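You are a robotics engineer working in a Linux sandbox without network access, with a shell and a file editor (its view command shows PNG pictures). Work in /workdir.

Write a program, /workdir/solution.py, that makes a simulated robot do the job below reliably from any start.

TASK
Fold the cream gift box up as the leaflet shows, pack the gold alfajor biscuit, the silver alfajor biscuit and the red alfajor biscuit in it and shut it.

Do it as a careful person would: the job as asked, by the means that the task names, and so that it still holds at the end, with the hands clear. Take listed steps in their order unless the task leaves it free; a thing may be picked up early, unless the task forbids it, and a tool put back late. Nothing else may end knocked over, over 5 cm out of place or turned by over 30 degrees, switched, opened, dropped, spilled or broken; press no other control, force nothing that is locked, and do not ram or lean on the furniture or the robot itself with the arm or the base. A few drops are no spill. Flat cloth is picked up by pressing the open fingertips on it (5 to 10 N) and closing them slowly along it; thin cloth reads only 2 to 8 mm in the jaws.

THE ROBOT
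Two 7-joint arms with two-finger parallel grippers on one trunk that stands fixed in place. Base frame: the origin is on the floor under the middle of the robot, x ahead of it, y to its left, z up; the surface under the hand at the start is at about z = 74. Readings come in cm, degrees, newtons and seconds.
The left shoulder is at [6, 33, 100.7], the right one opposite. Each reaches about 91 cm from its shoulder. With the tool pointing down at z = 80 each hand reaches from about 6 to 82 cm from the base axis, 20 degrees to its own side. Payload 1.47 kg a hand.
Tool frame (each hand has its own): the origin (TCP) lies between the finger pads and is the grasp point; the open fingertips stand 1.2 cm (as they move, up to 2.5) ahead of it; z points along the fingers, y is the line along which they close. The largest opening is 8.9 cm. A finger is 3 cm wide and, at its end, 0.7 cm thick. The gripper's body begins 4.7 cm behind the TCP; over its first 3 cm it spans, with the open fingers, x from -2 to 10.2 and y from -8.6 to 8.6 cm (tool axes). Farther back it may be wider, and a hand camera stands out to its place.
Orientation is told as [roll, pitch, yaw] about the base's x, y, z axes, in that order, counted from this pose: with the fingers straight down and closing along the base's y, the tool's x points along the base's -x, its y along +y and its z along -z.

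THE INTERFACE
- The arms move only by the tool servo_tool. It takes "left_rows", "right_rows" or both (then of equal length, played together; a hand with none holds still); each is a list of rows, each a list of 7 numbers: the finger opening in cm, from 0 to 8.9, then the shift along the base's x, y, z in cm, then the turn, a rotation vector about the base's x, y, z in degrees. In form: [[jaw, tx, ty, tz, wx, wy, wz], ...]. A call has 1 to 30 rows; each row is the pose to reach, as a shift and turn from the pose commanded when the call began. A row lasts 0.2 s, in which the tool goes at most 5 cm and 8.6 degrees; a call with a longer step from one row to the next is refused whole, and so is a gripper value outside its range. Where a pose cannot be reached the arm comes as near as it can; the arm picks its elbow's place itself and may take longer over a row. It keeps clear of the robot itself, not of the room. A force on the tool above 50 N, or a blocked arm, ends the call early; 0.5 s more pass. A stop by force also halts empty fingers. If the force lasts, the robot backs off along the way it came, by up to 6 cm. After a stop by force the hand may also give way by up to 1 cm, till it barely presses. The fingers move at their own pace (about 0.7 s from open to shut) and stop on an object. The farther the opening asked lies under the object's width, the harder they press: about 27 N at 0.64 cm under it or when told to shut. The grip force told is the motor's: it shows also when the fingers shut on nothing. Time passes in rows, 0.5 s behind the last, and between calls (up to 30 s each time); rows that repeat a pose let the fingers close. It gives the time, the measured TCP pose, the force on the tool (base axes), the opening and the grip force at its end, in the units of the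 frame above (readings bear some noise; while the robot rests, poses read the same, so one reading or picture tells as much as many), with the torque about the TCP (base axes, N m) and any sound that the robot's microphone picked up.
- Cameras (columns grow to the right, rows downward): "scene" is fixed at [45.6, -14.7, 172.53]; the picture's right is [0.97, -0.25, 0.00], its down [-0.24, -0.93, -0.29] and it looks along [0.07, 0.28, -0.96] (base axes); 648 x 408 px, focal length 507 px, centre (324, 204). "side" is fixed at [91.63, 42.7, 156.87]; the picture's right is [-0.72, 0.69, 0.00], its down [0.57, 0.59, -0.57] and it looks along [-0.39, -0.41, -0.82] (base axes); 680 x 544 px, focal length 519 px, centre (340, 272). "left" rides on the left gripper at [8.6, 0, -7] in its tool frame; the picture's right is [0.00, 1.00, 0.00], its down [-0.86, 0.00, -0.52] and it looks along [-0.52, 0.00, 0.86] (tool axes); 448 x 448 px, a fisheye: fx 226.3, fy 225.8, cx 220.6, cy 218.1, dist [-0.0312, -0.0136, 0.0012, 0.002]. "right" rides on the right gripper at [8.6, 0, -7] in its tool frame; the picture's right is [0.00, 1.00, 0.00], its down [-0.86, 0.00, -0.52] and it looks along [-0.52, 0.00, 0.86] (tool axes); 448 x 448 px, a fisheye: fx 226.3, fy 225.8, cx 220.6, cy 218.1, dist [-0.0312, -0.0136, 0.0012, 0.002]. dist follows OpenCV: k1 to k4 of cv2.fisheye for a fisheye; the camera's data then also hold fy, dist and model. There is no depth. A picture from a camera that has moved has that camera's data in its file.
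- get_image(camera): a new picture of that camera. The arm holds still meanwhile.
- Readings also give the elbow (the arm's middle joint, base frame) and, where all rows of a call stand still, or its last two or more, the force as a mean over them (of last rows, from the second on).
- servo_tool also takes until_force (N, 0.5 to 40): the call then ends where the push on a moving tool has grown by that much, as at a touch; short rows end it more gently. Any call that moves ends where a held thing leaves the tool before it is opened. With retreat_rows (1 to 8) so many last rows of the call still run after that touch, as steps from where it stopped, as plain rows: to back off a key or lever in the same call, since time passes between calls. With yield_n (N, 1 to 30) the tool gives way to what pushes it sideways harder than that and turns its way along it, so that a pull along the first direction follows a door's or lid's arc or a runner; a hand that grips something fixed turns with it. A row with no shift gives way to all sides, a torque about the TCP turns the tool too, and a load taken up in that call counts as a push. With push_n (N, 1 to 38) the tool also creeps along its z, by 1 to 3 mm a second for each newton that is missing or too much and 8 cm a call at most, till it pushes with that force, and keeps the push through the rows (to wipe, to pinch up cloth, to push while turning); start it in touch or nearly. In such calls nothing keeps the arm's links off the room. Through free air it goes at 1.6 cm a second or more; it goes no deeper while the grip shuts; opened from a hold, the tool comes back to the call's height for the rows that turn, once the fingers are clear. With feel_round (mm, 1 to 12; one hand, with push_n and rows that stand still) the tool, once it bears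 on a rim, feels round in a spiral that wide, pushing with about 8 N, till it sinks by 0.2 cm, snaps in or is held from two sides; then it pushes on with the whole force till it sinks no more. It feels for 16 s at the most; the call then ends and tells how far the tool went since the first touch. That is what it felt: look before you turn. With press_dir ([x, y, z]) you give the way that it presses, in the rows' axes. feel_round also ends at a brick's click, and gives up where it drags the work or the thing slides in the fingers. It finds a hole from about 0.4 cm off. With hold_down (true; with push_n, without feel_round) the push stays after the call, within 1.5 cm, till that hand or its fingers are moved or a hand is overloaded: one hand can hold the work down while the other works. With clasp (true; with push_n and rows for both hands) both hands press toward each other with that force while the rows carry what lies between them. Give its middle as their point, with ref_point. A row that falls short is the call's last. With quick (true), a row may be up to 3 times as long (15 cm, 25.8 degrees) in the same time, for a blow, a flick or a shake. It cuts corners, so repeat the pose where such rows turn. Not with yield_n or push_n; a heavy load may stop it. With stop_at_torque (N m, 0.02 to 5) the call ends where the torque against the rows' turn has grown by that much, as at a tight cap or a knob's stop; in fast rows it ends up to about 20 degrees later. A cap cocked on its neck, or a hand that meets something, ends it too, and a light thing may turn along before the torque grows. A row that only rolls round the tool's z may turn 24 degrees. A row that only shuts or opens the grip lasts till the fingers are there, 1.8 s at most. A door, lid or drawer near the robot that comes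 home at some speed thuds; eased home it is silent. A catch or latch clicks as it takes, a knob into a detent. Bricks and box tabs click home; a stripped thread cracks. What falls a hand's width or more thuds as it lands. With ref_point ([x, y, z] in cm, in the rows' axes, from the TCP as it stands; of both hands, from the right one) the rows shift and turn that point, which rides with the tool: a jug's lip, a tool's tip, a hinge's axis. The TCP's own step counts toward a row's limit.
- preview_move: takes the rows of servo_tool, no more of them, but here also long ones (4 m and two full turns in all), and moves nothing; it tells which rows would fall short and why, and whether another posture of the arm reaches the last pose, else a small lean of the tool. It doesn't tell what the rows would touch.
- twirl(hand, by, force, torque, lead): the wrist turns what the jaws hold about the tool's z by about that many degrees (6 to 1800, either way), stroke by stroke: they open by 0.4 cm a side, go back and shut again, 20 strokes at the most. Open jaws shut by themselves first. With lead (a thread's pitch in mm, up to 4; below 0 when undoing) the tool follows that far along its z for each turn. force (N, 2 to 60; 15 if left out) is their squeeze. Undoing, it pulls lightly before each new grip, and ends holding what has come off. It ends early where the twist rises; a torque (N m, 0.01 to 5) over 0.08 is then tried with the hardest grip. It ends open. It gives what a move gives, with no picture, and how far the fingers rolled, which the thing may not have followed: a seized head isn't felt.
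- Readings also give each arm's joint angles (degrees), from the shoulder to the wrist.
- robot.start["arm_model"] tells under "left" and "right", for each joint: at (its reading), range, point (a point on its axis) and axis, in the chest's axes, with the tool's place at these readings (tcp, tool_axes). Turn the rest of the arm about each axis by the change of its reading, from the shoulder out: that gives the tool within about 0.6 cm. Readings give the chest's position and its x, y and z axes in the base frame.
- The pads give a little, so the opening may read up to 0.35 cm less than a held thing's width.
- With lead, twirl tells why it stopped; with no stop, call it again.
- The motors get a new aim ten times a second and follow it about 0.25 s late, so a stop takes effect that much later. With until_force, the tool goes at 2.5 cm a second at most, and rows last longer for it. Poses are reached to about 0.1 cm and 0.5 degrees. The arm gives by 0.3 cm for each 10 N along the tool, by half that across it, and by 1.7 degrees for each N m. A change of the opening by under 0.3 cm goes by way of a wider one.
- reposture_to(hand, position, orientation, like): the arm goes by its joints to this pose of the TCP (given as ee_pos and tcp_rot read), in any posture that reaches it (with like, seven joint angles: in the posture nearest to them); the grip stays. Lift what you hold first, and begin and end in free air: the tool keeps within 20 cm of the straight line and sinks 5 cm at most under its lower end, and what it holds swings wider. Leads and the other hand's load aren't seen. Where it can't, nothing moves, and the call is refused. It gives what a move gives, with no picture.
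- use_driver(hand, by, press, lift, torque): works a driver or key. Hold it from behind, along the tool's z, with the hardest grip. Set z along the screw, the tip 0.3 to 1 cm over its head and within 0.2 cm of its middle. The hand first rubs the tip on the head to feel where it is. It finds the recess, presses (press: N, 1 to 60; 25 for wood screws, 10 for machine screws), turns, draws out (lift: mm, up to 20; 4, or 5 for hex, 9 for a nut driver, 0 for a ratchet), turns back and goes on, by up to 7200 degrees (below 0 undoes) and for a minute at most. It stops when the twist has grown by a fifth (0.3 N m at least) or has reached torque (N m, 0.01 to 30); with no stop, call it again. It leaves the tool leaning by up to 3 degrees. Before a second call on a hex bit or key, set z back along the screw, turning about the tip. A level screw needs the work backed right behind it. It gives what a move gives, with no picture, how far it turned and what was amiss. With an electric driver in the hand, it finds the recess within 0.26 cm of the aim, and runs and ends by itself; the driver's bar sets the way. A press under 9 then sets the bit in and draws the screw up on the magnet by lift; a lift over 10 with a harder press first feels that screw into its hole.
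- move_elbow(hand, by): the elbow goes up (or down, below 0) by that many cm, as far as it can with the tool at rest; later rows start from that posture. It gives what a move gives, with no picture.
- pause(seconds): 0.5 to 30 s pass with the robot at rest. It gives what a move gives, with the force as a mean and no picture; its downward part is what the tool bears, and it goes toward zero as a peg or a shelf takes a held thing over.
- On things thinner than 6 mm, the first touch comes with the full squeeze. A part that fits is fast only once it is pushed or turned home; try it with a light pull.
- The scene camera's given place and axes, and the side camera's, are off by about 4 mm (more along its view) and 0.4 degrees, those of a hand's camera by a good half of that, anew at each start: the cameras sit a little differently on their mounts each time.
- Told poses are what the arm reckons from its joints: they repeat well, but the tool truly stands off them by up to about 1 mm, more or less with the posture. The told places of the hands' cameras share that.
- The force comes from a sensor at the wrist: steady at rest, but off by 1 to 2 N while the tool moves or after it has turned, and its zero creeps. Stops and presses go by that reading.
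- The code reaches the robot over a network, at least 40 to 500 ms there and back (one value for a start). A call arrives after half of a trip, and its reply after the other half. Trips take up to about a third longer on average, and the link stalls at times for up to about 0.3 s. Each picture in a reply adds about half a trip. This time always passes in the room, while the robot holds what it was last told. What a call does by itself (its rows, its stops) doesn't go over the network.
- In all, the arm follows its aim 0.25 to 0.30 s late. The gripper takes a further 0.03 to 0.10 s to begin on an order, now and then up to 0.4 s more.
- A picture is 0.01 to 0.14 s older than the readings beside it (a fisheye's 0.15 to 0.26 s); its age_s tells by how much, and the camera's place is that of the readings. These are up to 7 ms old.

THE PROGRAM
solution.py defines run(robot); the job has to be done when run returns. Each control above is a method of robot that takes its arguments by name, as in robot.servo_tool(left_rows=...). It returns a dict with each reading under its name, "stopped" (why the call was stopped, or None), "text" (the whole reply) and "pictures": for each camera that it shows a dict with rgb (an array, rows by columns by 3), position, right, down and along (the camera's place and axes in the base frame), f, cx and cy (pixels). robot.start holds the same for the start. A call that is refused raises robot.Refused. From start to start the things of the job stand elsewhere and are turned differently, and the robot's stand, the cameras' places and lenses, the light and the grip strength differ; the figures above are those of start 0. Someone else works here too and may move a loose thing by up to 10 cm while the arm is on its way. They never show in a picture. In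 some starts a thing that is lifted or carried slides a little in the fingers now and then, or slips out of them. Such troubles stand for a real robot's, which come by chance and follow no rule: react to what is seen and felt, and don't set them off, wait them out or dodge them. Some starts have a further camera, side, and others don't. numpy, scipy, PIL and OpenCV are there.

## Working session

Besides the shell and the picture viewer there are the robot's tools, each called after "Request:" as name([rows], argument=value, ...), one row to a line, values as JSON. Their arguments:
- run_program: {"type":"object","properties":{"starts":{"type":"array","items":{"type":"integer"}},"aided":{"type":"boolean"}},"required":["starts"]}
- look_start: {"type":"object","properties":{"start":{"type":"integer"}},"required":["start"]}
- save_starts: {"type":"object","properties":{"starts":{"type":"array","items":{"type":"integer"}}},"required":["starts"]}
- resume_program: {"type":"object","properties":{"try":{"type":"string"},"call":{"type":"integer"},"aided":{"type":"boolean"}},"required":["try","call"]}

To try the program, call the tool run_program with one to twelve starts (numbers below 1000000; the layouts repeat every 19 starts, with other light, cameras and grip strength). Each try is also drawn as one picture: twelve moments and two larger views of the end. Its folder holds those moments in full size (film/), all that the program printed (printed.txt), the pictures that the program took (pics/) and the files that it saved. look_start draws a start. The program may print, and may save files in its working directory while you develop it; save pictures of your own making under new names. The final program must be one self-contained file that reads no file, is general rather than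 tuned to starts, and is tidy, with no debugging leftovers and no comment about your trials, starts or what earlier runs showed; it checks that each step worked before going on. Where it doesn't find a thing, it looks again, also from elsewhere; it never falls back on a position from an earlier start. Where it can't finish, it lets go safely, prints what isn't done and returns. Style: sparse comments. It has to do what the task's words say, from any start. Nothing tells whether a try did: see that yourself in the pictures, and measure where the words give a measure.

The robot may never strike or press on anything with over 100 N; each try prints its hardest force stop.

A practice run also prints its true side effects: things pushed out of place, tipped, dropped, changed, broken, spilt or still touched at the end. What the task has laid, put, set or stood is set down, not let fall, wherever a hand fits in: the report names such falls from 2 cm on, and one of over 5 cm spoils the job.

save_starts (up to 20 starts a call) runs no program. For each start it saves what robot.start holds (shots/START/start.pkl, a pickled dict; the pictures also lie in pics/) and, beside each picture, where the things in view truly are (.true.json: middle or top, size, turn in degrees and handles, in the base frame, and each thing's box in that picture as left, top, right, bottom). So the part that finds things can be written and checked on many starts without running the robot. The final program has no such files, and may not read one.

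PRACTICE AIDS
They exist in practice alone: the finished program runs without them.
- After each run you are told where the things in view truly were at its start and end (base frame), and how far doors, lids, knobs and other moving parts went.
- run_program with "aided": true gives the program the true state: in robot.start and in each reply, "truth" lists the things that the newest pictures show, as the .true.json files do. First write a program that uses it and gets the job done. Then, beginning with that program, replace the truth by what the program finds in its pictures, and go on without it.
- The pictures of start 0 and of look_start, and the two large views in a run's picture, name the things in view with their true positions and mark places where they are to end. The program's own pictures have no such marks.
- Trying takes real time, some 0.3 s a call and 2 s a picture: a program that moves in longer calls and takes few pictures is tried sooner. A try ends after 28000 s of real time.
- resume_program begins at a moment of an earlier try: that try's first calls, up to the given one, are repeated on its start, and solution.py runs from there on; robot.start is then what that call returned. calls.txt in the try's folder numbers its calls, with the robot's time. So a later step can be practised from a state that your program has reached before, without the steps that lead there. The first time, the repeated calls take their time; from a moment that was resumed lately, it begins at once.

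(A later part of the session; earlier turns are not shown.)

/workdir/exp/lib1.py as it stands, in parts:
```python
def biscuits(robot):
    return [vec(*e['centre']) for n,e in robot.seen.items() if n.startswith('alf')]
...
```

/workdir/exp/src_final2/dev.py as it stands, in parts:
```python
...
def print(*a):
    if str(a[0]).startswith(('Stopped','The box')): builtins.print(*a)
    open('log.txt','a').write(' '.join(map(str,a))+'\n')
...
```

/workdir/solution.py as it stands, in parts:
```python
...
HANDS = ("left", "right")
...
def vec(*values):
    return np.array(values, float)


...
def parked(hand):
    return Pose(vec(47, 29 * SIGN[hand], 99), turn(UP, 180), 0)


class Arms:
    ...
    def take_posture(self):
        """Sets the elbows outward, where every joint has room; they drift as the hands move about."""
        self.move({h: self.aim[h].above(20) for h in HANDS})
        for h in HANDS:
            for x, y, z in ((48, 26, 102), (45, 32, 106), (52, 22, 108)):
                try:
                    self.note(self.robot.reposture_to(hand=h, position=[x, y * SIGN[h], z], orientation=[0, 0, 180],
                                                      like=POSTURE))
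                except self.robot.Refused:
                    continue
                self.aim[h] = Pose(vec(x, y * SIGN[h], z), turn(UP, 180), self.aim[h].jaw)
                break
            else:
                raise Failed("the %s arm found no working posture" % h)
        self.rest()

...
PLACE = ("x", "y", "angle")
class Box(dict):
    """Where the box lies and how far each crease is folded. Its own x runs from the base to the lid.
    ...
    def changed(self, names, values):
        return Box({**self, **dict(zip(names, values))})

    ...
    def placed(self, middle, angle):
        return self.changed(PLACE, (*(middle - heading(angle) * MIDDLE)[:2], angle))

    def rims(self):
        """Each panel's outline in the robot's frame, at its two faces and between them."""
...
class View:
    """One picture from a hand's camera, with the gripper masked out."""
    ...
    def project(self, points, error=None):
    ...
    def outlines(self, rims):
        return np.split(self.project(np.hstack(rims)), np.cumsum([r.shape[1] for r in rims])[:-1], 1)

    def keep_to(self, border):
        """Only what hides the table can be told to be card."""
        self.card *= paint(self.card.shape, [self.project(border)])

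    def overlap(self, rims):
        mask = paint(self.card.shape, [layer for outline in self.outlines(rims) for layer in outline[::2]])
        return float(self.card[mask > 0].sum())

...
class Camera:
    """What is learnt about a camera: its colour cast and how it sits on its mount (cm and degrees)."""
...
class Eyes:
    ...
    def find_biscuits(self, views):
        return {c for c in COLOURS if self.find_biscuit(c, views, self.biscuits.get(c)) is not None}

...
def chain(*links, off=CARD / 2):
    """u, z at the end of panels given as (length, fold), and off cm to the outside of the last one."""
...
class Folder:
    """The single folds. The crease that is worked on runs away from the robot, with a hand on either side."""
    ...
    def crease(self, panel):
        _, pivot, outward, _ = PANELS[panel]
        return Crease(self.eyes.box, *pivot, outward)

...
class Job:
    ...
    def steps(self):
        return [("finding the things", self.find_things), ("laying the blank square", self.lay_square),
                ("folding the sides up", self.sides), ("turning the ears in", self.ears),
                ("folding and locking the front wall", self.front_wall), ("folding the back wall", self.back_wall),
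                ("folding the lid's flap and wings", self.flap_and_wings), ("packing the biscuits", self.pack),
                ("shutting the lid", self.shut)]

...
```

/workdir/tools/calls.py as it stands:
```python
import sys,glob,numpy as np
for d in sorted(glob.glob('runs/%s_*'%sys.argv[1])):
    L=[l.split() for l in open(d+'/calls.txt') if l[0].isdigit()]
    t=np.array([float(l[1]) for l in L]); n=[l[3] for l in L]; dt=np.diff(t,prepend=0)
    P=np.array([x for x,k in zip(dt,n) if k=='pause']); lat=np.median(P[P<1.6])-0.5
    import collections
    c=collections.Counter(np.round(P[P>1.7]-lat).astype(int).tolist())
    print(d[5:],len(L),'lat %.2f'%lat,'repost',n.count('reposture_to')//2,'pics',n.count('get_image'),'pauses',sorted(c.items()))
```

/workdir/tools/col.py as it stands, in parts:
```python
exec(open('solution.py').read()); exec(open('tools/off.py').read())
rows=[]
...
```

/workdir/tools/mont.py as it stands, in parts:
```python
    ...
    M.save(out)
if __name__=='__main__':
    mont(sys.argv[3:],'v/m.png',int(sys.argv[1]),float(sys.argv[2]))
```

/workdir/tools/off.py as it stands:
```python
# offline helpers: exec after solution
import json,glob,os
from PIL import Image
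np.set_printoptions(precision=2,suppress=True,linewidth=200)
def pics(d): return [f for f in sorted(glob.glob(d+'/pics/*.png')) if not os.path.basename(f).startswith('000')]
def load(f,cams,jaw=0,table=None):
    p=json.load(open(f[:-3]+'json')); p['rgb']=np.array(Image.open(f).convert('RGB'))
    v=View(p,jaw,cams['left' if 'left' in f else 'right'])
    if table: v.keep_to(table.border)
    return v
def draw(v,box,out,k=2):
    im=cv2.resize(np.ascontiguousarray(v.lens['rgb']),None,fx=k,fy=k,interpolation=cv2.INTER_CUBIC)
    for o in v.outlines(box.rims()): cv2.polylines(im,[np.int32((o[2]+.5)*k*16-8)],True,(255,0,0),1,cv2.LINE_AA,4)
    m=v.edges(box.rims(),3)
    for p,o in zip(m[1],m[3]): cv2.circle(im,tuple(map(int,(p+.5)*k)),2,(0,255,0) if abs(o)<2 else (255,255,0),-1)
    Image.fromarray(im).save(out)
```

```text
truly, at the end (base frame, cm): cream gift box middle [55.5, 0.8, 74.1], turned -1.0 degrees; alfajor biscuit middle [55.6, 1.5, 75.2], turned 28.0 degrees; cream gift box inside top [55.6, 1.0, 74.3], turned -1.0 degrees; alfajor biscuit middle [61.1, 0.8, 75.2], turned 166.0 degrees; alfajor biscuit middle [49.7, 1.4, 75.2], turned 174.0 degrees; cream gift box left back ear middle [47.9, 6.3, 76.3], turned to 89.3 degrees (shut 90.0, open 0.0); cream gift box wall top middle [55.5, -4.5, 78.4], turned to 91.9 degrees (shut 90.0, open 0.0); cream gift box back wall middle [55.6, 6.6, 76.3], turned to 87.1 degrees (shut 90.0, open 0.0); cream gift box left front ear middle [48.0, -4.4, 76.3], turned to 89.5 degrees (shut 90.0, open 0.0); cream gift box front wall middle [55.5, -4.9, 76.3], turned to 89.3 degrees (shut 90.0, open 0.0); cream gift box inner wall middle [55.5, -4.2, 76.3], turned to 87.1 degrees (shut 90.0, open 0.0); cream gift box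 lid flap middle [55.5, -3.7, 76.7], turned to 86.2 degrees (shut 90.0, open 0.0); cream gift box lid middle [55.6, 1.5, 78.4], turned to 93.2 degrees (shut 90.0, open 0.0); cream gift box left lid wing middle [46.0, 1.4, 76.9], turned to 93.6 degrees (shut 90.0, open 0.0); cream gift box left side middle [45.4, 0.9, 76.3], turned to 89.6 degrees (shut 90.0, open 0.0); cream gift box right back ear middle [63.3, 6.1, 76.3], turned to 89.3 degrees (shut 90.0, open 0.0)
truly, parts that move: cream gift box lid flap turns from 90 (shut) to 0 (open) degrees: 0 at the start, 0 to 103.6 on the way, 86.2 at the end; cream gift box lid turns from 90 (shut) to 0 (open) degrees: -0 at the start, -0.2 to 93.2 on the way, 93.2 at the end; cream gift box left lid wing turns from 90 (shut) to 0 (open) degrees: 0 at the start, 0 to 159.5 on the way, 93.6 at the end; cream gift box right lid wing turns from 90 (shut) to 0 (open) degrees: 0 at the start, 0 to 159.7 on the way, 93.2 at the end; cream gift box back wall turns from 90 (shut) to 0 (open) degrees: -0 at the start, -0.1 to 90.6 on the way, 87.1 at the end; cream gift box left back ear turns from 90 (shut) to 0 (open) degrees: 0 at the start, -8.9 to 144.7 on the way, 89.3 at the end; cream gift box right back ear turns from 90 (shut) to 0 (open) degrees: 0 at the start, -9.2 to 144.9 on the way, 89.3 at the end; cream gift box right side turns from 90 (shut) to 0 (open) degrees: 0 at the start, -0.1 to 138.8 on the way, 89.4 at the end
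The box is folded, packed and shut.

start 3020: the program ran to its end; ended at 1030 s after 629 calls; force stops 0; side effects: none; picture: runs/067_start3020/film.png
truly, at the start (base frame, cm): cream gift box middle [58.3, -5.0, 74.1], turned -58.0 degrees; alfajor biscuit middle [44.5, 15.5, 74.9], turned 36.0 degrees; cream gift box inside top [58.4, -4.9, 74.3], turned -58.0 degrees; alfajor biscuit middle [65.9, -27.8, 74.9], turned 11.0 degrees; alfajor biscuit middle [66.0, 32.6, 74.9], turned 133.0 degrees; cream gift box inner wall middle [47.4, -11.7, 74.1], turned to -0.0 degrees (shut 90.0, open 0.0); cream gift box wall top middle [49.5, -10.4, 74.1], turned to -0.0 degrees (shut 90.0, open 0.0); cream gift box front wall middle [51.6, -9.1, 74.1], turned to -0.0 degrees (shut 90.0, open 0.0); cream gift box left side middle [51.8, 5.5, 74.1], turned to 0.0 degrees (shut 90.0, open 0.0); cream gift box right front ear middle [57.9, -19.7, 74.1], turned to -0.0 degrees (shut 90.0, open 0.0); cream gift box left front ear middle [45.0, 1.2, 74.1], turned to -0.0 degrees (shut 90.0, open 0.0); cream gift box left back ear middle [58.4, 9.5, 74.1], turned to 0.0 degrees (shut 90.0, open 0.0); cream gift box right side middle [64.8, -15.5, 74.1], turned to 0.0 degrees (shut 90.0, open 0.0); cream gift box left lid wing middle [65.5, 12.6, 74.1], turned to 0.0 degrees (shut 90.0, open 0.0); cream gift box back wall middle [64.9, -0.9, 74.1], turned to -0.0 degrees (shut 90.0, open 0.0); cream gift box right back ear middle [71.3, -11.4, 74.1], turned to 0.0 degrees (shut 90.0, open 0.0)
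truly, at the end (base frame, cm): cream gift box middle [54.1, 1.1, 74.1], turned 0.0 degrees; alfajor biscuit middle [54.1, 1.7, 75.2], turned 126.0 degrees; cream gift box inside top [54.1, 1.3, 74.3], turned 0.0 degrees; alfajor biscuit middle [59.7, 1.1, 75.2], turned 95.0 degrees; alfajor biscuit middle [48.1, 1.5, 75.2], turned -95.0 degrees; cream gift box left back ear middle [46.3, 6.4, 76.3], turned to 89.3 degrees (shut 90.0, open 0.0); cream gift box back wall middle [54.0, 6.9, 76.3], turned to 87.0 degrees (shut 90.0, open 0.0); cream gift box wall top middle [54.1, -4.2, 78.5], turned to 89.4 degrees (shut 90.0, open 0.0); cream gift box left front ear middle [46.6, -4.3, 76.3], turned to 89.5 degrees (shut 90.0, open 0.0); cream gift box front wall middle [54.1, -4.6, 76.3], turned to 89.3 degrees (shut 90.0, open 0.0); cream gift box inner wall middle [54.1, -3.9, 76.4], turned to 89.6 degrees (shut 90.0, open 0.0); cream gift box lid flap middle [54.1, -3.4, 76.7], turned to 86.5 degrees (shut 90.0, open 0.0); cream gift box lid middle [54.1, 1.8, 78.5], turned to 92.9 degrees (shut 90.0, open 0.0); cream gift box right back ear middle [61.8, 6.5, 76.3], turned to 89.3 degrees (shut 90.0, open 0.0); cream gift box left lid wing middle [44.5, 1.6, 76.9], turned to 93.4 degrees (shut 90.0, open 0.0); cream gift box left side middle [43.9, 1.1, 76.3], turned to 89.6 degrees (shut 90.0, open 0.0)
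truly, parts that move: cream gift box inner wall turns from 90 (shut) to 0 (open) degrees: -0 at the start, -1.4 to 110.4 on the way, 89.6 at the end; cream gift box wall top turns from 90 (shut) to 0 (open) degrees: -0 at the start, -0.4 to 98.4 on the way, 89.4 at the end; cream gift box front wall turns from 90 (shut) to 0 (open) degrees: -0 at the start, -0 to 91.2 on the way, 89.3 at the end; cream gift box left side turns from 90 (shut) to 0 (open) degrees: 0 at the start, -0.1 to 138.8 on the way, 89.6 at the end; cream gift box right front ear turns from 90 (shut) to 0 (open) degrees: -0 at the start, -8 to 150.2 on the way, 89.5 at the end; cream gift box left front ear turns from 90 (shut) to 0 (open) degrees: -0 at the start, -9.2 to 146.7 on the way, 89.5 at the end; cream gift box left back ear turns from 90 (shut) to 0 (open) degrees: 0 at the start, -9.1 to 145 on the way, 89.3 at the end; cream gift box right side turns from 90 (shut) to 0 (open) degrees: 0 at the start, 0 to 138.2 on the way, 89.1 at the end
The red biscuit slipped out of the fingers.
The box is folded, packed and shut.

start 3021: the program ran to its end; ended at 1128 s after 585 calls; force stops 0; side effects: none; picture: runs/067_start3021/film.png
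truly, at the start (base frame, cm): cream gift box middle [57.4, 5.3, 74.1], turned -94.0 degrees; alfajor biscuit middle [76.2, 24.5, 74.9], turned 19.0 degrees; cream gift box inside top [57.5, 5.3, 74.3], turned -94.0 degrees; alfajor biscuit middle [53.8, -16.1, 74.9], turned -102.0 degrees; alfajor biscuit middle [45.9, 28.4, 74.9], turned 66.0 degrees; cream gift box left front ear middle [50.3, 18.2, 74.1], turned to -0.0 degrees (shut 90.0, open 0.0); cream gift box right front ear middle [48.4, -6.3, 74.1], turned to -0.0 degrees (shut 90.0, open 0.0); cream gift box inner wall middle [44.7, 6.3, 74.1], turned to -0.0 degrees (shut 90.0, open 0.0); cream gift box wall top middle [47.1, 6.1, 74.1], turned to -0.0 degrees (shut 90.0, open 0.0); cream gift box front wall middle [49.6, 5.9, 74.1], turned to -0.0 degrees (shut 90.0, open 0.0); cream gift box left side middle [58.3, 17.6, 74.1], turned to 0.0 degrees (shut 90.0, open 0.0); cream gift box right side middle [56.4, -7.0, 74.1], turned to 0.0 degrees (shut 90.0, open 0.0); cream gift box left back ear middle [66.1, 17.0, 74.1], turned to 0.0 degrees (shut 90.0, open 0.0); cream gift box right back ear middle [64.1, -7.5, 74.1], turned to 0.0 degrees (shut 90.0, open 0.0); cream gift box back wall middle [65.2, 4.7, 74.1], turned to -0.0 degrees (shut 90.0, open 0.0)
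truly, at the end (base frame, cm): cream gift box middle [54.1, 1.2, 74.1], turned 0.0 degrees; alfajor biscuit middle [54.0, 2.0, 75.2], turned 110.0 degrees; cream gift box inside top [54.1, 1.4, 74.3], turned 0.0 degrees; alfajor biscuit middle [59.7, 1.1, 75.2], turned -14.0 degrees; alfajor biscuit middle [48.0, 1.5, 75.2], turned 156.0 degrees; cream gift box left back ear middle [46.3, 6.5, 76.3], turned to 89.3 degrees (shut 90.0, open 0.0); cream gift box back wall middle [54.1, 7.0, 76.3], turned to 87.1 degrees (shut 90.0, open 0.0); cream gift box wall top middle [54.1, -4.2, 78.5], turned to 90.0 degrees (shut 90.0, open 0.0); cream gift box left front ear middle [46.6, -4.2, 76.3], turned to 89.5 degrees (shut 90.0, open 0.0); cream gift box front wall middle [54.1, -4.5, 76.3], turned to 89.3 degrees (shut 90.0, open 0.0); cream gift box inner wall middle [54.1, -3.8, 76.3], turned to 89.0 degrees (shut 90.0, open 0.0); cream gift box lid flap middle [54.1, -3.3, 76.6], turned to 85.8 degrees (shut 90.0, open 0.0); cream gift box lid middle [54.1, 1.9, 78.4], turned to 93.6 degrees (shut 90.0, open 0.0); cream gift box right back ear middle [61.8, 6.6, 76.3], turned to 89.3 degrees (shut 90.0, open 0.0); cream gift box left lid wing middle [44.4, 1.7, 76.8], turned to 91.8 degrees (shut 90.0, open 0.0); cream gift box left side middle [43.9, 1.2, 76.3], turned to 89.6 degrees (shut 90.0, open 0.0)
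truly, parts that move: cream gift box left front ear turns from 90 (shut) to 0 (open) degrees: -0 at the start, -10.4 to 146.8 on the way, 89.5 at the end; cream gift box right front ear turns from 90 (shut) to 0 (open) degrees: -0 at the start, -9.4 to 144.6 on the way, 89.5 at the end; cream gift box inner wall turns from 90 (shut) to 0 (open) degrees: -0 at the start, -1.7 to 110.1 on the way, 89 at the end; cream gift box wall top turns from 90 (shut) to 0 (open) degrees: -0 at the start, -0.5 to 97.5 on the way, 90 at the end; cream gift box front wall turns from 90 (shut) to 0 (open) degrees: -0 at the start, -0 to 90.8 on the way, 89.3 at the end; cream gift box left side turns from 90 (shut) to 0 (open) degrees: 0 at the start, 0 to 139.3 on the way, 89.6 at the end; cream gift box right side turns from 90 (shut) to 0 (open) degrees: 0 at the start, -0.1 to 138.9 on the way, 89.1 at the end; cream gift box left back ear turns from 90 (shut) to 0 (open) degrees: 0 at the start, -10.3 to 147 on the way, 89.3 at the end
The box is folded, packed and shut.

start 3022: the program ran to its end; ended at 1315 s after 617 calls; force stops 0; side effects: none; picture: runs/067_start3022/film.png
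truly, at the start (base frame, cm): cream gift box middle [54.9, 6.3, 74.1], turned -85.0 degrees; alfajor biscuit middle [46.9, 32.6, 74.9], turned 12.0 degrees; cream gift box inside top [55.1, 6.3, 74.3], turned -85.0 degrees; alfajor biscuit middle [65.0, -20.2, 74.9], turned 164.0 degrees; alfajor biscuit middle [77.6, 38.7, 74.9], turned -9.0 degrees; cream gift box right front ear middle [48.0, -6.6, 74.1], turned to -0.0 degrees (shut 90.0, open 0.0); cream gift box right side middle [56.0, -6.0, 74.1], turned to 0.0 degrees (shut 90.0, open 0.0); cream gift box left side middle [53.9, 18.6, 74.1], turned to 0.0 degrees (shut 90.0, open 0.0); cream gift box left back ear middle [61.6, 19.2, 74.1], turned to 0.0 degrees (shut 90.0, open 0.0); cream gift box wall top middle [44.7, 5.4, 74.1], turned to -0.0 degrees (shut 90.0, open 0.0); cream gift box inner wall middle [42.2, 5.2, 74.1], turned to -0.0 degrees (shut 90.0, open 0.0); cream gift box left front ear middle [45.9, 17.9, 74.1], turned to -0.0 degrees (shut 90.0, open 0.0); cream gift box front wall middle [47.1, 5.6, 74.1], turned to -0.0 degrees (shut 90.0, open 0.0); cream gift box right back ear middle [63.7, -5.2, 74.1], turned to 0.0 degrees (shut 90.0, open 0.0); cream gift box left lid wing middle [69.3, 18.9, 74.1], turned to 0.0 degrees (shut 90.0, open 0.0); cream gift box back wall middle [62.7, 7.0, 74.1], turned to -0.0 degrees (shut 90.0, open 0.0)
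truly, at the end (base frame, cm): cream gift box middle [54.2, 0.9, 74.1], turned 0.0 degrees; alfajor biscuit middle [54.2, 1.6, 75.2], turned 100.0 degrees; cream gift box inside top [54.2, 1.0, 74.3], turned 0.0 degrees; alfajor biscuit middle [59.8, 0.7, 75.2], turned -104.0 degrees; alfajor biscuit middle [48.2, 1.4, 75.2], turned 81.0 degrees; cream gift box left back ear middle [46.5, 6.2, 76.3], turned to 89.3 degrees (shut 90.0, open 0.0); cream gift box back wall middle [54.2, 6.6, 76.3], turned to 87.1 degrees (shut 90.0, open 0.0); cream gift box wall top middle [54.2, -4.5, 78.5], turned to 89.5 degrees (shut 90.0, open 0.0); cream gift box left front ear middle [46.7, -4.5, 76.3], turned to 89.5 degrees (shut 90.0, open 0.0); cream gift box front wall middle [54.2, -4.8, 76.3], turned to 89.3 degrees (shut 90.0, open 0.0); cream gift box inner wall middle [54.2, -4.1, 76.3], turned to 89.6 degrees (shut 90.0, open 0.0); cream gift box lid flap middle [54.2, -3.7, 76.6], turned to 85.9 degrees (shut 90.0, open 0.0); cream gift box lid middle [54.2, 1.6, 78.4], turned to 93.6 degrees (shut 90.0, open 0.0); cream gift box right back ear middle [61.9, 6.2, 76.3], turned to 89.3 degrees (shut 90.0, open 0.0); cream gift box left lid wing middle [44.5, 1.4, 76.8], turned to 92.0 degrees (shut 90.0, open 0.0); cream gift box left side middle [44.0, 0.9, 76.3], turned to 89.6 degrees (shut 90.0, open 0.0)
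truly, parts that move: cream gift box right front ear turns from 90 (shut) to 0 (open) degrees: -0 at the start, -9.8 to 146.8 on the way, 89.5 at the end; cream gift box right side turns from 90 (shut) to 0 (open) degrees: 0 at the start, -0.1 to 139.1 on the way, 89.1 at the end; cream gift box left side turns from 90 (shut) to 0 (open) degrees: 0 at the start, 0 to 138.9 on the way, 89.6 at the end; cream gift box left back ear turns from 90 (shut) to 0 (open) degrees: 0 at the start, -9.4 to 143.8 on the way, 89.3 at the end; cream gift box wall top turns from 90 (shut) to 0 (open) degrees: -0 at the start, -0.6 to 98.5 on the way, 89.5 at the end; cream gift box inner wall turns from 90 (shut) to 0 (open) degrees: -0 at the start, -1.1 to 107.8 on the way, 89.6 at the end; cream gift box left front ear turns from 90 (shut) to 0 (open) degrees: -0 at the start, -9.4 to 147.3 on the way, 89.5 at the end; cream gift box front wall turns from 90 (shut) to 0 (open) degrees: -0 at the start, -0 to 91.2 on the way, 89.3 at the end
The box is folded, packed and shut.

start 3023: the program ran to its end; ended at 1066 s after 602 calls; force stops 0; side effects: none; picture: runs/067_start3023/film.png
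truly, at the start (base frame, cm): cream gift box middle [55.1, 0.8, 74.1], turned -102.0 degrees; alfajor biscuit middle [49.2, 35.3, 74.9], turned 56.0 degrees; cream gift box inside top [55.3, 0.8, 74.3], turned -102.0 degrees; alfajor biscuit middle [62.1, -23.8, 74.9], turned -60.0 degrees; alfajor biscuit middle [61.8, 33.6, 74.9], turned 86.0 degrees; cream gift box right front ear middle [44.7, -9.5, 74.1], turned to -0.0 degrees (shut 90.0, open 0.0); cream gift box right side middle [52.5, -11.2, 74.1], turned to 0.0 degrees (shut 90.0, open 0.0); cream gift box left front ear middle [49.8, 14.5, 74.1], turned to -0.0 degrees (shut 90.0, open 0.0); cream gift box right back ear middle [60.1, -12.8, 74.1], turned to 0.0 degrees (shut 90.0, open 0.0); cream gift box front wall middle [47.4, 2.5, 74.1], turned to -0.0 degrees (shut 90.0, open 0.0); cream gift box left side middle [57.7, 12.9, 74.1], turned to 0.0 degrees (shut 90.0, open 0.0); cream gift box wall top middle [45.0, 3.0, 74.1], turned to -0.0 degrees (shut 90.0, open 0.0); cream gift box inner wall middle [42.6, 3.5, 74.1], turned to -0.0 degrees (shut 90.0, open 0.0); cream gift box back wall middle [62.8, -0.8, 74.1], turned to -0.0 degrees (shut 90.0, open 0.0); cream gift box right lid wing middle [67.8, -13.4, 74.1], turned to 0.0 degrees (shut 90.0, open 0.0); cream gift box left back ear middle [65.3, 11.2, 74.1], turned to 0.0 degrees (shut 90.0, open 0.0)
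truly, at the end (base frame, cm): cream gift box middle [54.0, 1.2, 74.1], turned -1.0 degrees; alfajor biscuit middle [54.1, 1.8, 75.2], turned 146.0 degrees; cream gift box inside top [54.0, 1.3, 74.3], turned -1.0 degrees; alfajor biscuit middle [59.6, 1.0, 75.2], turned 28.0 degrees; alfajor biscuit middle [48.1, 1.6, 75.2], turned 175.0 degrees; cream gift box left back ear middle [46.4, 6.6, 76.3], turned to 89.3 degrees (shut 90.0, open 0.0); cream gift box back wall middle [54.1, 6.9, 76.3], turned to 87.0 degrees (shut 90.0, open 0.0); cream gift box wall top middle [53.9, -4.2, 78.5], turned to 89.1 degrees (shut 90.0, open 0.0); cream gift box left front ear middle [46.5, -4.1, 76.3], turned to 89.5 degrees (shut 90.0, open 0.0); cream gift box front wall middle [53.9, -4.5, 76.3], turned to 89.3 degrees (shut 90.0, open 0.0); cream gift box inner wall middle [53.9, -3.8, 76.4], turned to 89.9 degrees (shut 90.0, open 0.0); cream gift box lid flap middle [53.9, -3.4, 76.7], turned to 86.4 degrees (shut 90.0, open 0.0); cream gift box lid middle [54.0, 1.9, 78.4], turned to 93.0 degrees (shut 90.0, open 0.0); cream gift box left lid wing middle [44.4, 1.8, 76.9], turned to 93.5 degrees (shut 90.0, open 0.0); cream gift box right back ear middle [61.8, 6.4, 76.3], turned to 89.3 degrees (shut 90.0, open 0.0); cream gift box left side middle [43.9, 1.3, 76.3], turned to 89.6 degrees (shut 90.0, open 0.0)
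truly, parts that move: cream gift box right front ear turns from 90 (shut) to 0 (open) degrees: -0 at the start, -10.4 to 148.9 on the way, 89.5 at the end; cream gift box right side turns from 90 (shut) to 0 (open) degrees: 0 at the start, 0 to 139.3 on the way, 89.1 at the end; cream gift box left front ear turns from 90 (shut) to 0 (open) degrees: -0 at the start, -8.7 to 146.1 on the way, 89.5 at the end; cream gift box right back ear turns from 90 (shut) to 0 (open) degrees: 0 at the start, -10.4 to 148.4 on the way, 89.3 at the end; cream gift box front wall turns from 90 (shut) to 0 (open) degrees: -0 at the start, -0 to 91.1 on the way, 89.3 at the end; cream gift box left side turns from 90 (shut) to 0 (open) degrees: 0 at the start, 0 to 138.6 on the way, 89.6 at the end; cream gift box wall top turns from 90 (shut) to 0 (open) degrees: -0 at the start, -0.6 to 97.8 on the way, 89.1 at the end; cream gift box inner wall turns from 90 (shut) to 0 (open) degrees: -0 at the start, -1.2 to 108.1 on the way, 89.9 at the end
The box is folded, packed and shut.

start 3024: the program ran to its end; ended at 1061 s after 666 calls; force stops 0; side effects: none; picture: runs/067_start3024/film.png
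truly, at the start (base frame, cm): cream gift box middle [58.7, -11.5, 74.1], turned -25.0 degrees; alfajor biscuit middle [71.8, 19.0, 74.9], turned 20.0 degrees; cream gift box inside top [58.8, -11.3, 74.3], turned -25.0 degrees; alfajor biscuit middle [63.0, -42.1, 74.9], turned 15.0 degrees; alfajor biscuit middle [63.6, 28.1, 74.9], turned 89.0 degrees; cream gift box lid flap middle [67.9, 8.5, 74.1], turned to 0.0 degrees (shut 90.0, open 0.0); cream gift box left lid wing middle [54.9, 7.2, 74.1], turned to 0.0 degrees (shut 90.0, open 0.0); cream gift box left front ear middle [44.2, -13.6, 74.1], turned to -0.0 degrees (shut 90.0, open 0.0); cream gift box lid middle [65.0, 2.3, 74.1], turned to -0.0 degrees (shut 90.0, open 0.0); cream gift box inner wall middle [53.4, -23.0, 74.1], turned to -0.0 degrees (shut 90.0, open 0.0); cream gift box wall top middle [54.4, -20.8, 74.1], turned to -0.0 degrees (shut 90.0, open 0.0); cream gift box left side middle [47.5, -6.3, 74.1], turned to 0.0 degrees (shut 90.0, open 0.0); cream gift box front wall middle [55.5, -18.6, 74.1], turned to -0.0 degrees (shut 90.0, open 0.0); cream gift box left back ear middle [50.8, 0.7, 74.1], turned to 0.0 degrees (shut 90.0, open 0.0); cream gift box back wall middle [62.0, -4.3, 74.1], turned to -0.0 degrees (shut 90.0, open 0.0); cream gift box right lid wing middle [75.4, -2.2, 74.1], turned to 0.0 degrees (shut 90.0, open 0.0)
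truly, at the end (base frame, cm): cream gift box middle [55.1, 0.5, 74.1], turned 0.0 degrees; alfajor biscuit middle [55.1, 1.2, 75.2], turned 109.0 degrees; cream gift box inside top [55.1, 0.7, 74.3], turned 0.0 degrees; alfajor biscuit middle [60.5, 0.7, 75.2], turned 103.0 degrees; alfajor biscuit middle [49.2, 1.1, 75.2], turned 179.0 degrees; cream gift box left back ear middle [47.4, 5.9, 76.3], turned to 89.3 degrees (shut 90.0, open 0.0); cream gift box wall top middle [55.0, -4.8, 78.5], turned to 88.4 degrees (shut 90.0, open 0.0); cream gift box back wall middle [55.1, 6.3, 76.3], turned to 87.0 degrees (shut 90.0, open 0.0); cream gift box left front ear middle [47.6, -4.8, 76.3], turned to 89.5 degrees (shut 90.0, open 0.0); cream gift box front wall middle [55.0, -5.2, 76.3], turned to 89.3 degrees (shut 90.0, open 0.0); cream gift box inner wall middle [55.0, -4.5, 76.4], turned to 90.6 degrees (shut 90.0, open 0.0); cream gift box lid flap middle [55.0, -4.0, 76.8], turned to 86.7 degrees (shut 90.0, open 0.0); cream gift box lid middle [55.1, 1.2, 78.5], turned to 92.7 degrees (shut 90.0, open 0.0); cream gift box left lid wing middle [45.4, 1.0, 76.9], turned to 92.8 degrees (shut 90.0, open 0.0); cream gift box right back ear middle [62.8, 5.8, 76.3], turned to 89.3 degrees (shut 90.0, open 0.0); cream gift box left side middle [44.9, 0.6, 76.3], turned to 89.7 degrees (shut 90.0, open 0.0)
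truly, parts that move: cream gift box lid flap turns from 90 (shut) to 0 (open) degrees: 0 at the start, 0 to 103.5 on the way, 86.7 at the end; cream gift box left lid wing turns from 90 (shut) to 0 (open) degrees: 0 at the start, -0.2 to 158.4 on the way, 92.8 at the end; cream gift box left front ear turns from 90 (shut) to 0 (open) degrees: -0 at the start, -11.2 to 146.6 on the way, 89.5 at the end; cream gift box lid turns from 90 (shut) to 0 (open) degrees: -0 at the start, -0.2 to 92.7 on the way, 92.7 at the end; cream gift box inner wall turns from 90 (shut) to 0 (open) degrees: -0 at the start, -1.4 to 109.3 on the way, 90.6 at the end; cream gift box wall top turns from 90 (shut) to 0 (open) degrees: -0 at the start, -0.6 to 98.4 on the way, 88.4 at the end; cream gift box left side turns from 90 (shut) to 0 (open) degrees: 0 at the start, -0.1 to 139.7 on the way, 89.7 at the end; cream gift box front wall turns from 90 (shut) to 0 (open) degrees: -0 at the start, -0 to 91.1 on the way, 89.3 at the end
The gold biscuit slipped out of the fingers.
The box is folded, packed and shut.

start 3025: the program ran to its end; ended at 1090 s after 584 calls; force stops 0; side effects: none; picture: runs/067_start3025/film.png
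truly, at the start (base frame, cm): cream gift box middle [61.2, -2.4, 74.1], turned -96.0 degrees; alfajor biscuit middle [59.9, 29.3, 74.9], turned -15.0 degrees; cream gift box inside top [61.3, -2.5, 74.3], turned -96.0 degrees; alfajor biscuit middle [86.7, -22.9, 74.9], turned 103.0 degrees; alfajor biscuit middle [69.3, 19.3, 74.9], turned 0.0 degrees; cream gift box right front ear middle [51.8, -13.8, 74.1], turned to -0.0 degrees (shut 90.0, open 0.0); cream gift box inner wall middle [48.5, -1.0, 74.1], turned to -0.0 degrees (shut 90.0, open 0.0); cream gift box wall top middle [50.9, -1.3, 74.1], turned to -0.0 degrees (shut 90.0, open 0.0); cream gift box front wall middle [53.4, -1.6, 74.1], turned to -0.0 degrees (shut 90.0, open 0.0); cream gift box right side middle [59.8, -14.7, 74.1], turned to 0.0 degrees (shut 90.0, open 0.0); cream gift box left front ear middle [54.6, 10.7, 74.1], turned to -0.0 degrees (shut 90.0, open 0.0); cream gift box right back ear middle [67.5, -15.5, 74.1], turned to 0.0 degrees (shut 90.0, open 0.0); cream gift box left side middle [62.6, 9.8, 74.1], turned to 0.0 degrees (shut 90.0, open 0.0); cream gift box back wall middle [69.0, -3.3, 74.1], turned to -0.0 degrees (shut 90.0, open 0.0); cream gift box right lid wing middle [75.2, -15.3, 74.1], turned to 0.0 degrees (shut 90.0, open 0.0); cream gift box left back ear middle [70.3, 8.9, 74.1], turned to 0.0 degrees (shut 90.0, open 0.0)
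truly, at the end (base frame, cm): cream gift box middle [60.6, 0.6, 74.1], turned 0.0 degrees; alfajor biscuit middle [60.7, 1.4, 75.2], turned 75.0 degrees; cream gift box inside top [60.6, 0.8, 74.3], turned 0.0 degrees; alfajor biscuit middle [66.3, 0.8, 75.2], turned -168.0 degrees; alfajor biscuit middle [54.6, 1.1, 75.2], turned 90.0 degrees; cream gift box left back ear middle [52.8, 6.0, 76.3], turned to 89.3 degrees (shut 90.0, open 0.0); cream gift box left front ear middle [53.1, -4.7, 76.3], turned to 89.5 degrees (shut 90.0, open 0.0); cream gift box wall top middle [60.5, -4.7, 78.5], turned to 88.1 degrees (shut 90.0, open 0.0); cream gift box back wall middle [60.6, 6.4, 76.3], turned to 87.0 degrees (shut 90.0, open 0.0); cream gift box front wall middle [60.5, -5.1, 76.3], turned to 89.3 degrees (shut 90.0, open 0.0); cream gift box left lid wing middle [50.9, 1.1, 76.9], turned to 93.3 degrees (shut 90.0, open 0.0); cream gift box inner wall middle [60.5, -4.3, 76.4], turned to 91.0 degrees (shut 90.0, open 0.0); cream gift box lid flap middle [60.5, -3.9, 76.8], turned to 86.6 degrees (shut 90.0, open 0.0); cream gift box left side middle [50.4, 0.7, 76.3], turned to 89.4 degrees (shut 90.0, open 0.0); cream gift box lid middle [60.6, 1.3, 78.5], turned to 92.8 degrees (shut 90.0, open 0.0); cream gift box right back ear middle [68.3, 6.0, 76.3], turned to 89.3 degrees (shut 90.0, open 0.0)
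truly, parts that move: cream gift box right front ear turns from 90 (shut) to 0 (open) degrees: -0 at the start, -7.5 to 147.4 on the way, 89.5 at the end; cream gift box inner wall turns from 90 (shut) to 0 (open) degrees: -0 at the start, -2.3 to 109.1 on the way, 91 at the end; cream gift box wall top turns from 90 (shut) to 0 (open) degrees: -0 at the start, -0.6 to 97.6 on the way, 88.1 at the end; cream gift box front wall turns from 90 (shut) to 0 (open) degrees: -0 at the start, -0 to 91.4 on the way, 89.3 at the end; cream gift box right side turns from 90 (shut) to 0 (open) degrees: 0 at the start, 0 to 138 on the way, 89 at the end; cream gift box left front ear turns from 90 (shut) to 0 (open) degrees: -0 at the start, -8.5 to 146.9 on the way, 89.5 at the end; cream gift box right back ear turns from 90 (shut) to 0 (open) degrees: 0 at the start, -7.5 to 145.5 on the way, 89.3 at the end; cream gift box left side turns from 90 (shut) to 0 (open) degrees: 0 at the start, -0.1 to 138.5 on the way, 89.4 at the end
The box is folded, packed and shut.
```

```bash
cd /workdir; python3 tools/calls.py 067; ls runs/067_start3016/pics/*.png | xargs -n1 basename | tr '\n' ' '
```

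```text
067_start3014 643 lat 0.80 repost 25 pics 140 pauses [(2, 7), (3, 8), (4, 4), (5, 1), (7, 2), (8, 5)]
067_start3015 628 lat 0.80 repost 24 pics 138 pauses [(2, 7), (3, 8), (4, 4), (5, 1), (7, 2), (8, 5)]
067_start3016 231 lat 0.70 repost 9 pics 58 pauses [(2, 2), (3, 5), (8, 2)]
067_start3017 570 lat 0.60 repost 21 pics 128 pauses [(2, 7), (3, 8), (4, 4), (5, 1), (7, 2), (8, 5)]
067_start3018 629 lat 0.50 repost 25 pics 137 pauses [(2, 7), (3, 8), (4, 4), (5, 1), (7, 2), (8, 5)]
067_start3019 694 lat 0.70 repost 27 pics 148 pauses [(2, 7), (3, 8), (4, 4), (5, 1), (7, 2), (8, 5)]
067_start3020 629 lat 0.60 repost 25 pics 139 pauses [(2, 7), (3, 8), (4, 4), (5, 1), (7, 2), (8, 5)]
067_start3021 585 lat 0.90 repost 22 pics 130 pauses [(2, 7), (3, 8), (4, 4), (5, 1), (7, 2), (8, 5)]
067_start3022 617 lat 1.00 repost 24 pics 135 pauses [(1, 5), (2, 7), (3, 8), (4, 4), (5, 1), (7, 2), (8, 5)]
067_start3023 602 lat 0.70 repost 23 pics 136 pauses [(2, 7), (3, 8), (4, 4), (5, 1), (7, 2), (8, 5)]
067_start3024 666 lat 0.60 repost 26 pics 150 pauses [(2, 7), (3, 8), (4, 4), (5, 1), (7, 2), (8, 5)]
067_start3025 584 lat 0.80 repost 22 pics 131 pauses [(2, 7), (3, 8), (4, 4), (5, 1), (7, 2), (8, 5)]
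000_left.png 000_right.png 000_scene.png 000_side.png 010_left.png 011_right.png 015_left.png 016_right.png 020_left.png 021_right.png 030_left.png 031_right.png 034_left.png 035_right.png 053_left.png 054_right.png 063_left.png 064_right.png 067_left.png 068_right.png 086_left.png 087_right.png 091_left.png 092_right.png 096_left.png 097_right.png 105_left.png 106_right.png 110_left.png 111_right.png 132_left.png 133_right.png 141_left.png 142_right.png 146_left.png 147_right.png 165_left.png 166_right.png 174_left.png 175_right.png 178_left.png 179_right.png 194_left.png 195_right.png 203_left.png 204_right.png 207_left.png 208_right.png 218_left.png 219_right.png 227_left.png 228_right.png 231_left.png 232_right.png 242_left.png 243_right.png 251_left.png 252_right.png 255_left.png 256_right.png 266_left.png 267_right.png 
```

```bash
cd /workdir && cat > tools/replay.py <<'E'
# offline replay of all box looks of a run: python3 tools/replay.py solution.py runs/dir...
import sys,pickle
exec(open(sys.argv[1]).read()); exec(open('tools/off.py').read())
from multiprocessing import Pool
cv2.setNumThreads(1)
class End(BaseException): pass
def looks(d):
    P=pics(d); out=[]
    for a,b in zip(P,P[1:]):
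        if 'left' in a and 'right' in b and int(os.path.basename(b)[:3])==int(os.path.basename(a)[:3])+1:
            pa,pb=(np.array(json.load(open(f[:-3]+'json'))['position']) for f in (a,b))
            for z,y in ((36,24),(40,24),(31,16),(27,21),(25,13),(20,27),(36,20),(33,22)):
                if abs(pa[2]-74-z)<.5 and abs(pb[2]-74-z)<.5 and abs(pa[1]-pb[1]-2*y)<.8: out.append((z,y,a,b))
    return out
class Stub:
    clicks=2
    def __getattr__(s,n): return lambda *a,**k:None
    def __setattr__(s,n,v): pass
    aim={h:parked(h) for h in HANDS}
def one(d):
    L=looks(d); log=[]; recs=[]
    job=Job.__new__(Job); job.arms=Stub(); e=job.eyes=Eyes(job.arms); f=job.folder=Folder(job.arms,e); job.middle,job.packed=None,False
    def pair(target,offset,apart=0,twist=0):
        while L and (L[0][0],L[0][1])!=(offset[2],offset[1]+apart):
            if offset[2] in (36,33) and not apart: log.append('   EXTRA LOOK WANTED'); raise End
            log.append('   skipped '+L.pop(0)[2])
        if not L: raise End
        z,y,a,b=L.pop(0); e.last=os.path.basename(a)[:3]
        return [load(p,e.cameras,0,e.table) for p in (a,b)]
    e.pair=pair
    def look(*shapes,**k):
        g=dict(e.box); b=Eyes.look(e,*shapes,**k); names=PLACE+tuple(dict.fromkeys(itertools.chain(*shapes)))
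        log.append('  %s '%e.last+' '.join('%s=%.1f'%(n,b[n]) for n in names))
        recs.append((e.last,g,shapes,dict(b),[(v.lens,v.camera.gains,v.camera.error) for v in e.views],e.table.border)); return b
    e.look=look
    for n in 'approach hold fold_up wing ears roll_in squeeze_wall seat_tabs firm_front raise_back shut'.split(): setattr(f,n,lambda *a,**k:None)
    f.raise_front=lambda:f.crease('front wall')
    def carry(middle,angle,tipped):
        b=e.box; e.box=b.placed(middle,angle).changed(("tipped","back wall"),(tipped,b["back wall"]-tipped+b["tipped"]))
    f.carry=carry
    def make_room():
        gap=[]
        class P:
            def put_aside(s,c,cost): e.biscuits[c]=vec(60,50,74)
        job.packer=P(); e.find_biscuits=lambda v:Eyes.find_biscuits(e,v) if job.middle is None else None
        Job.make_room(job)
    job.make_room=make_room
    def pack():
        while len([l for l in L if l[0]==31])>1: e.look()
        job.packed=True
    job.pack=pack
    try:
        for n,s in job.steps(): log.append(n); s()
        log.append('DONE')
    except (End,GaveUp,Failed) as w: log.append('END %r'%w)
    os.makedirs('/tmp/rep',exist_ok=True); pickle.dump(recs,open('/tmp/rep/'+os.path.basename(d)+'.pkl','wb'))
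    return d,log
if __name__=='__main__':
    for d,log in Pool(os.cpu_count()).imap(one,sys.argv[2:]): print(d,*log,sep='\n')
E
nproc; time python3 tools/replay.py solution.py runs/067_start3016
```

```text
2
runs/067_start3016
finding the things
laying the blank square
  020 x=59.0 y=-1.3 angle=61.6
  053 x=51.8 y=-0.6 angle=10.8
  086 x=50.5 y=0.7 angle=1.6
folding the sides up
  132 x=50.4 y=0.7 angle=1.6 left side=82.8
  165 x=50.3 y=0.7 angle=1.8 right side=83.7
turning the ears in
  194 x=50.3 y=0.8 angle=1.6 right side=74.2 right front ear=-1.0 right back ear=82.8
  218 x=50.2 y=0.8 angle=1.6 right side=71.9 right front ear=-2.0 right back ear=83.1
  242 x=50.2 y=0.9 angle=1.6 right side=70.7 right front ear=-1.9 right back ear=82.9
  266 x=50.1 y=0.9 angle=1.6 right side=70.4 right front ear=-1.9 right back ear=82.9
END GaveUp('it does not stay as it should')
real	0m5.427s
user	0m6.525s
sys	0m0.161s
```

```bash
cd /workdir && cat > /tmp/e1.py <<'E'
import pickle
exec(open('solution.py').read()); exec(open('tools/off.py').read())
R=pickle.load(open('/tmp/rep/067_start3016.pkl','rb'))
n,g,shapes,b,vs,border=[r for r in R if r[0]=='194'][0]
V=[]
for lens,gains,err in vs:
    cam=Camera(); cam.gains,cam.error=gains,err; v=View(lens,0,cam); v.keep_to(border); V.append(v); print(gains,err)
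b=Box(b); ims=[]
for i,v in enumerate(V):
    draw(v,b,'/tmp/a.png',3); im=np.array(Image.open('/tmp/a.png'))
    cv2.polylines(im,[np.int32(v.project(border)*3)],True,(0,255,255),1)
    c=cv2.resize(np.uint8(127+127*v.card),None,fx=3,fy=3); c=np.dstack([c]*3).copy()
    for o in v.outlines(b.changed(['right front ear'],[86]).rims()): cv2.polylines(c,[np.int32(o[2]*3)],True,(255,0,0),1)
    ims.append(np.hstack([im[300:800,350:1000],c[300:800,350:1000]]))
    print([round(v.overlap(b.changed(['right front ear'],[a]).rims())) for a in range(0,121,15)])
Image.fromarray(np.vstack(ims)).save('v/m.png')
E
python3 /tmp/e1.py
```

```text
[0.95 1.   1.01] [-0.11  0.04  0.06  0.29 -0.21  0.18]
[1.04 1.   0.97] [ 0.03 -0.16  0.1  -0.08 -0.1  -0.05]
[24195, 24194, 24190, 24188, 24183, 24177, 24136, 24050, 24037]
[24609, 24605, 24597, 24594, 24591, 24590, 24589, 24589, 24587]
```

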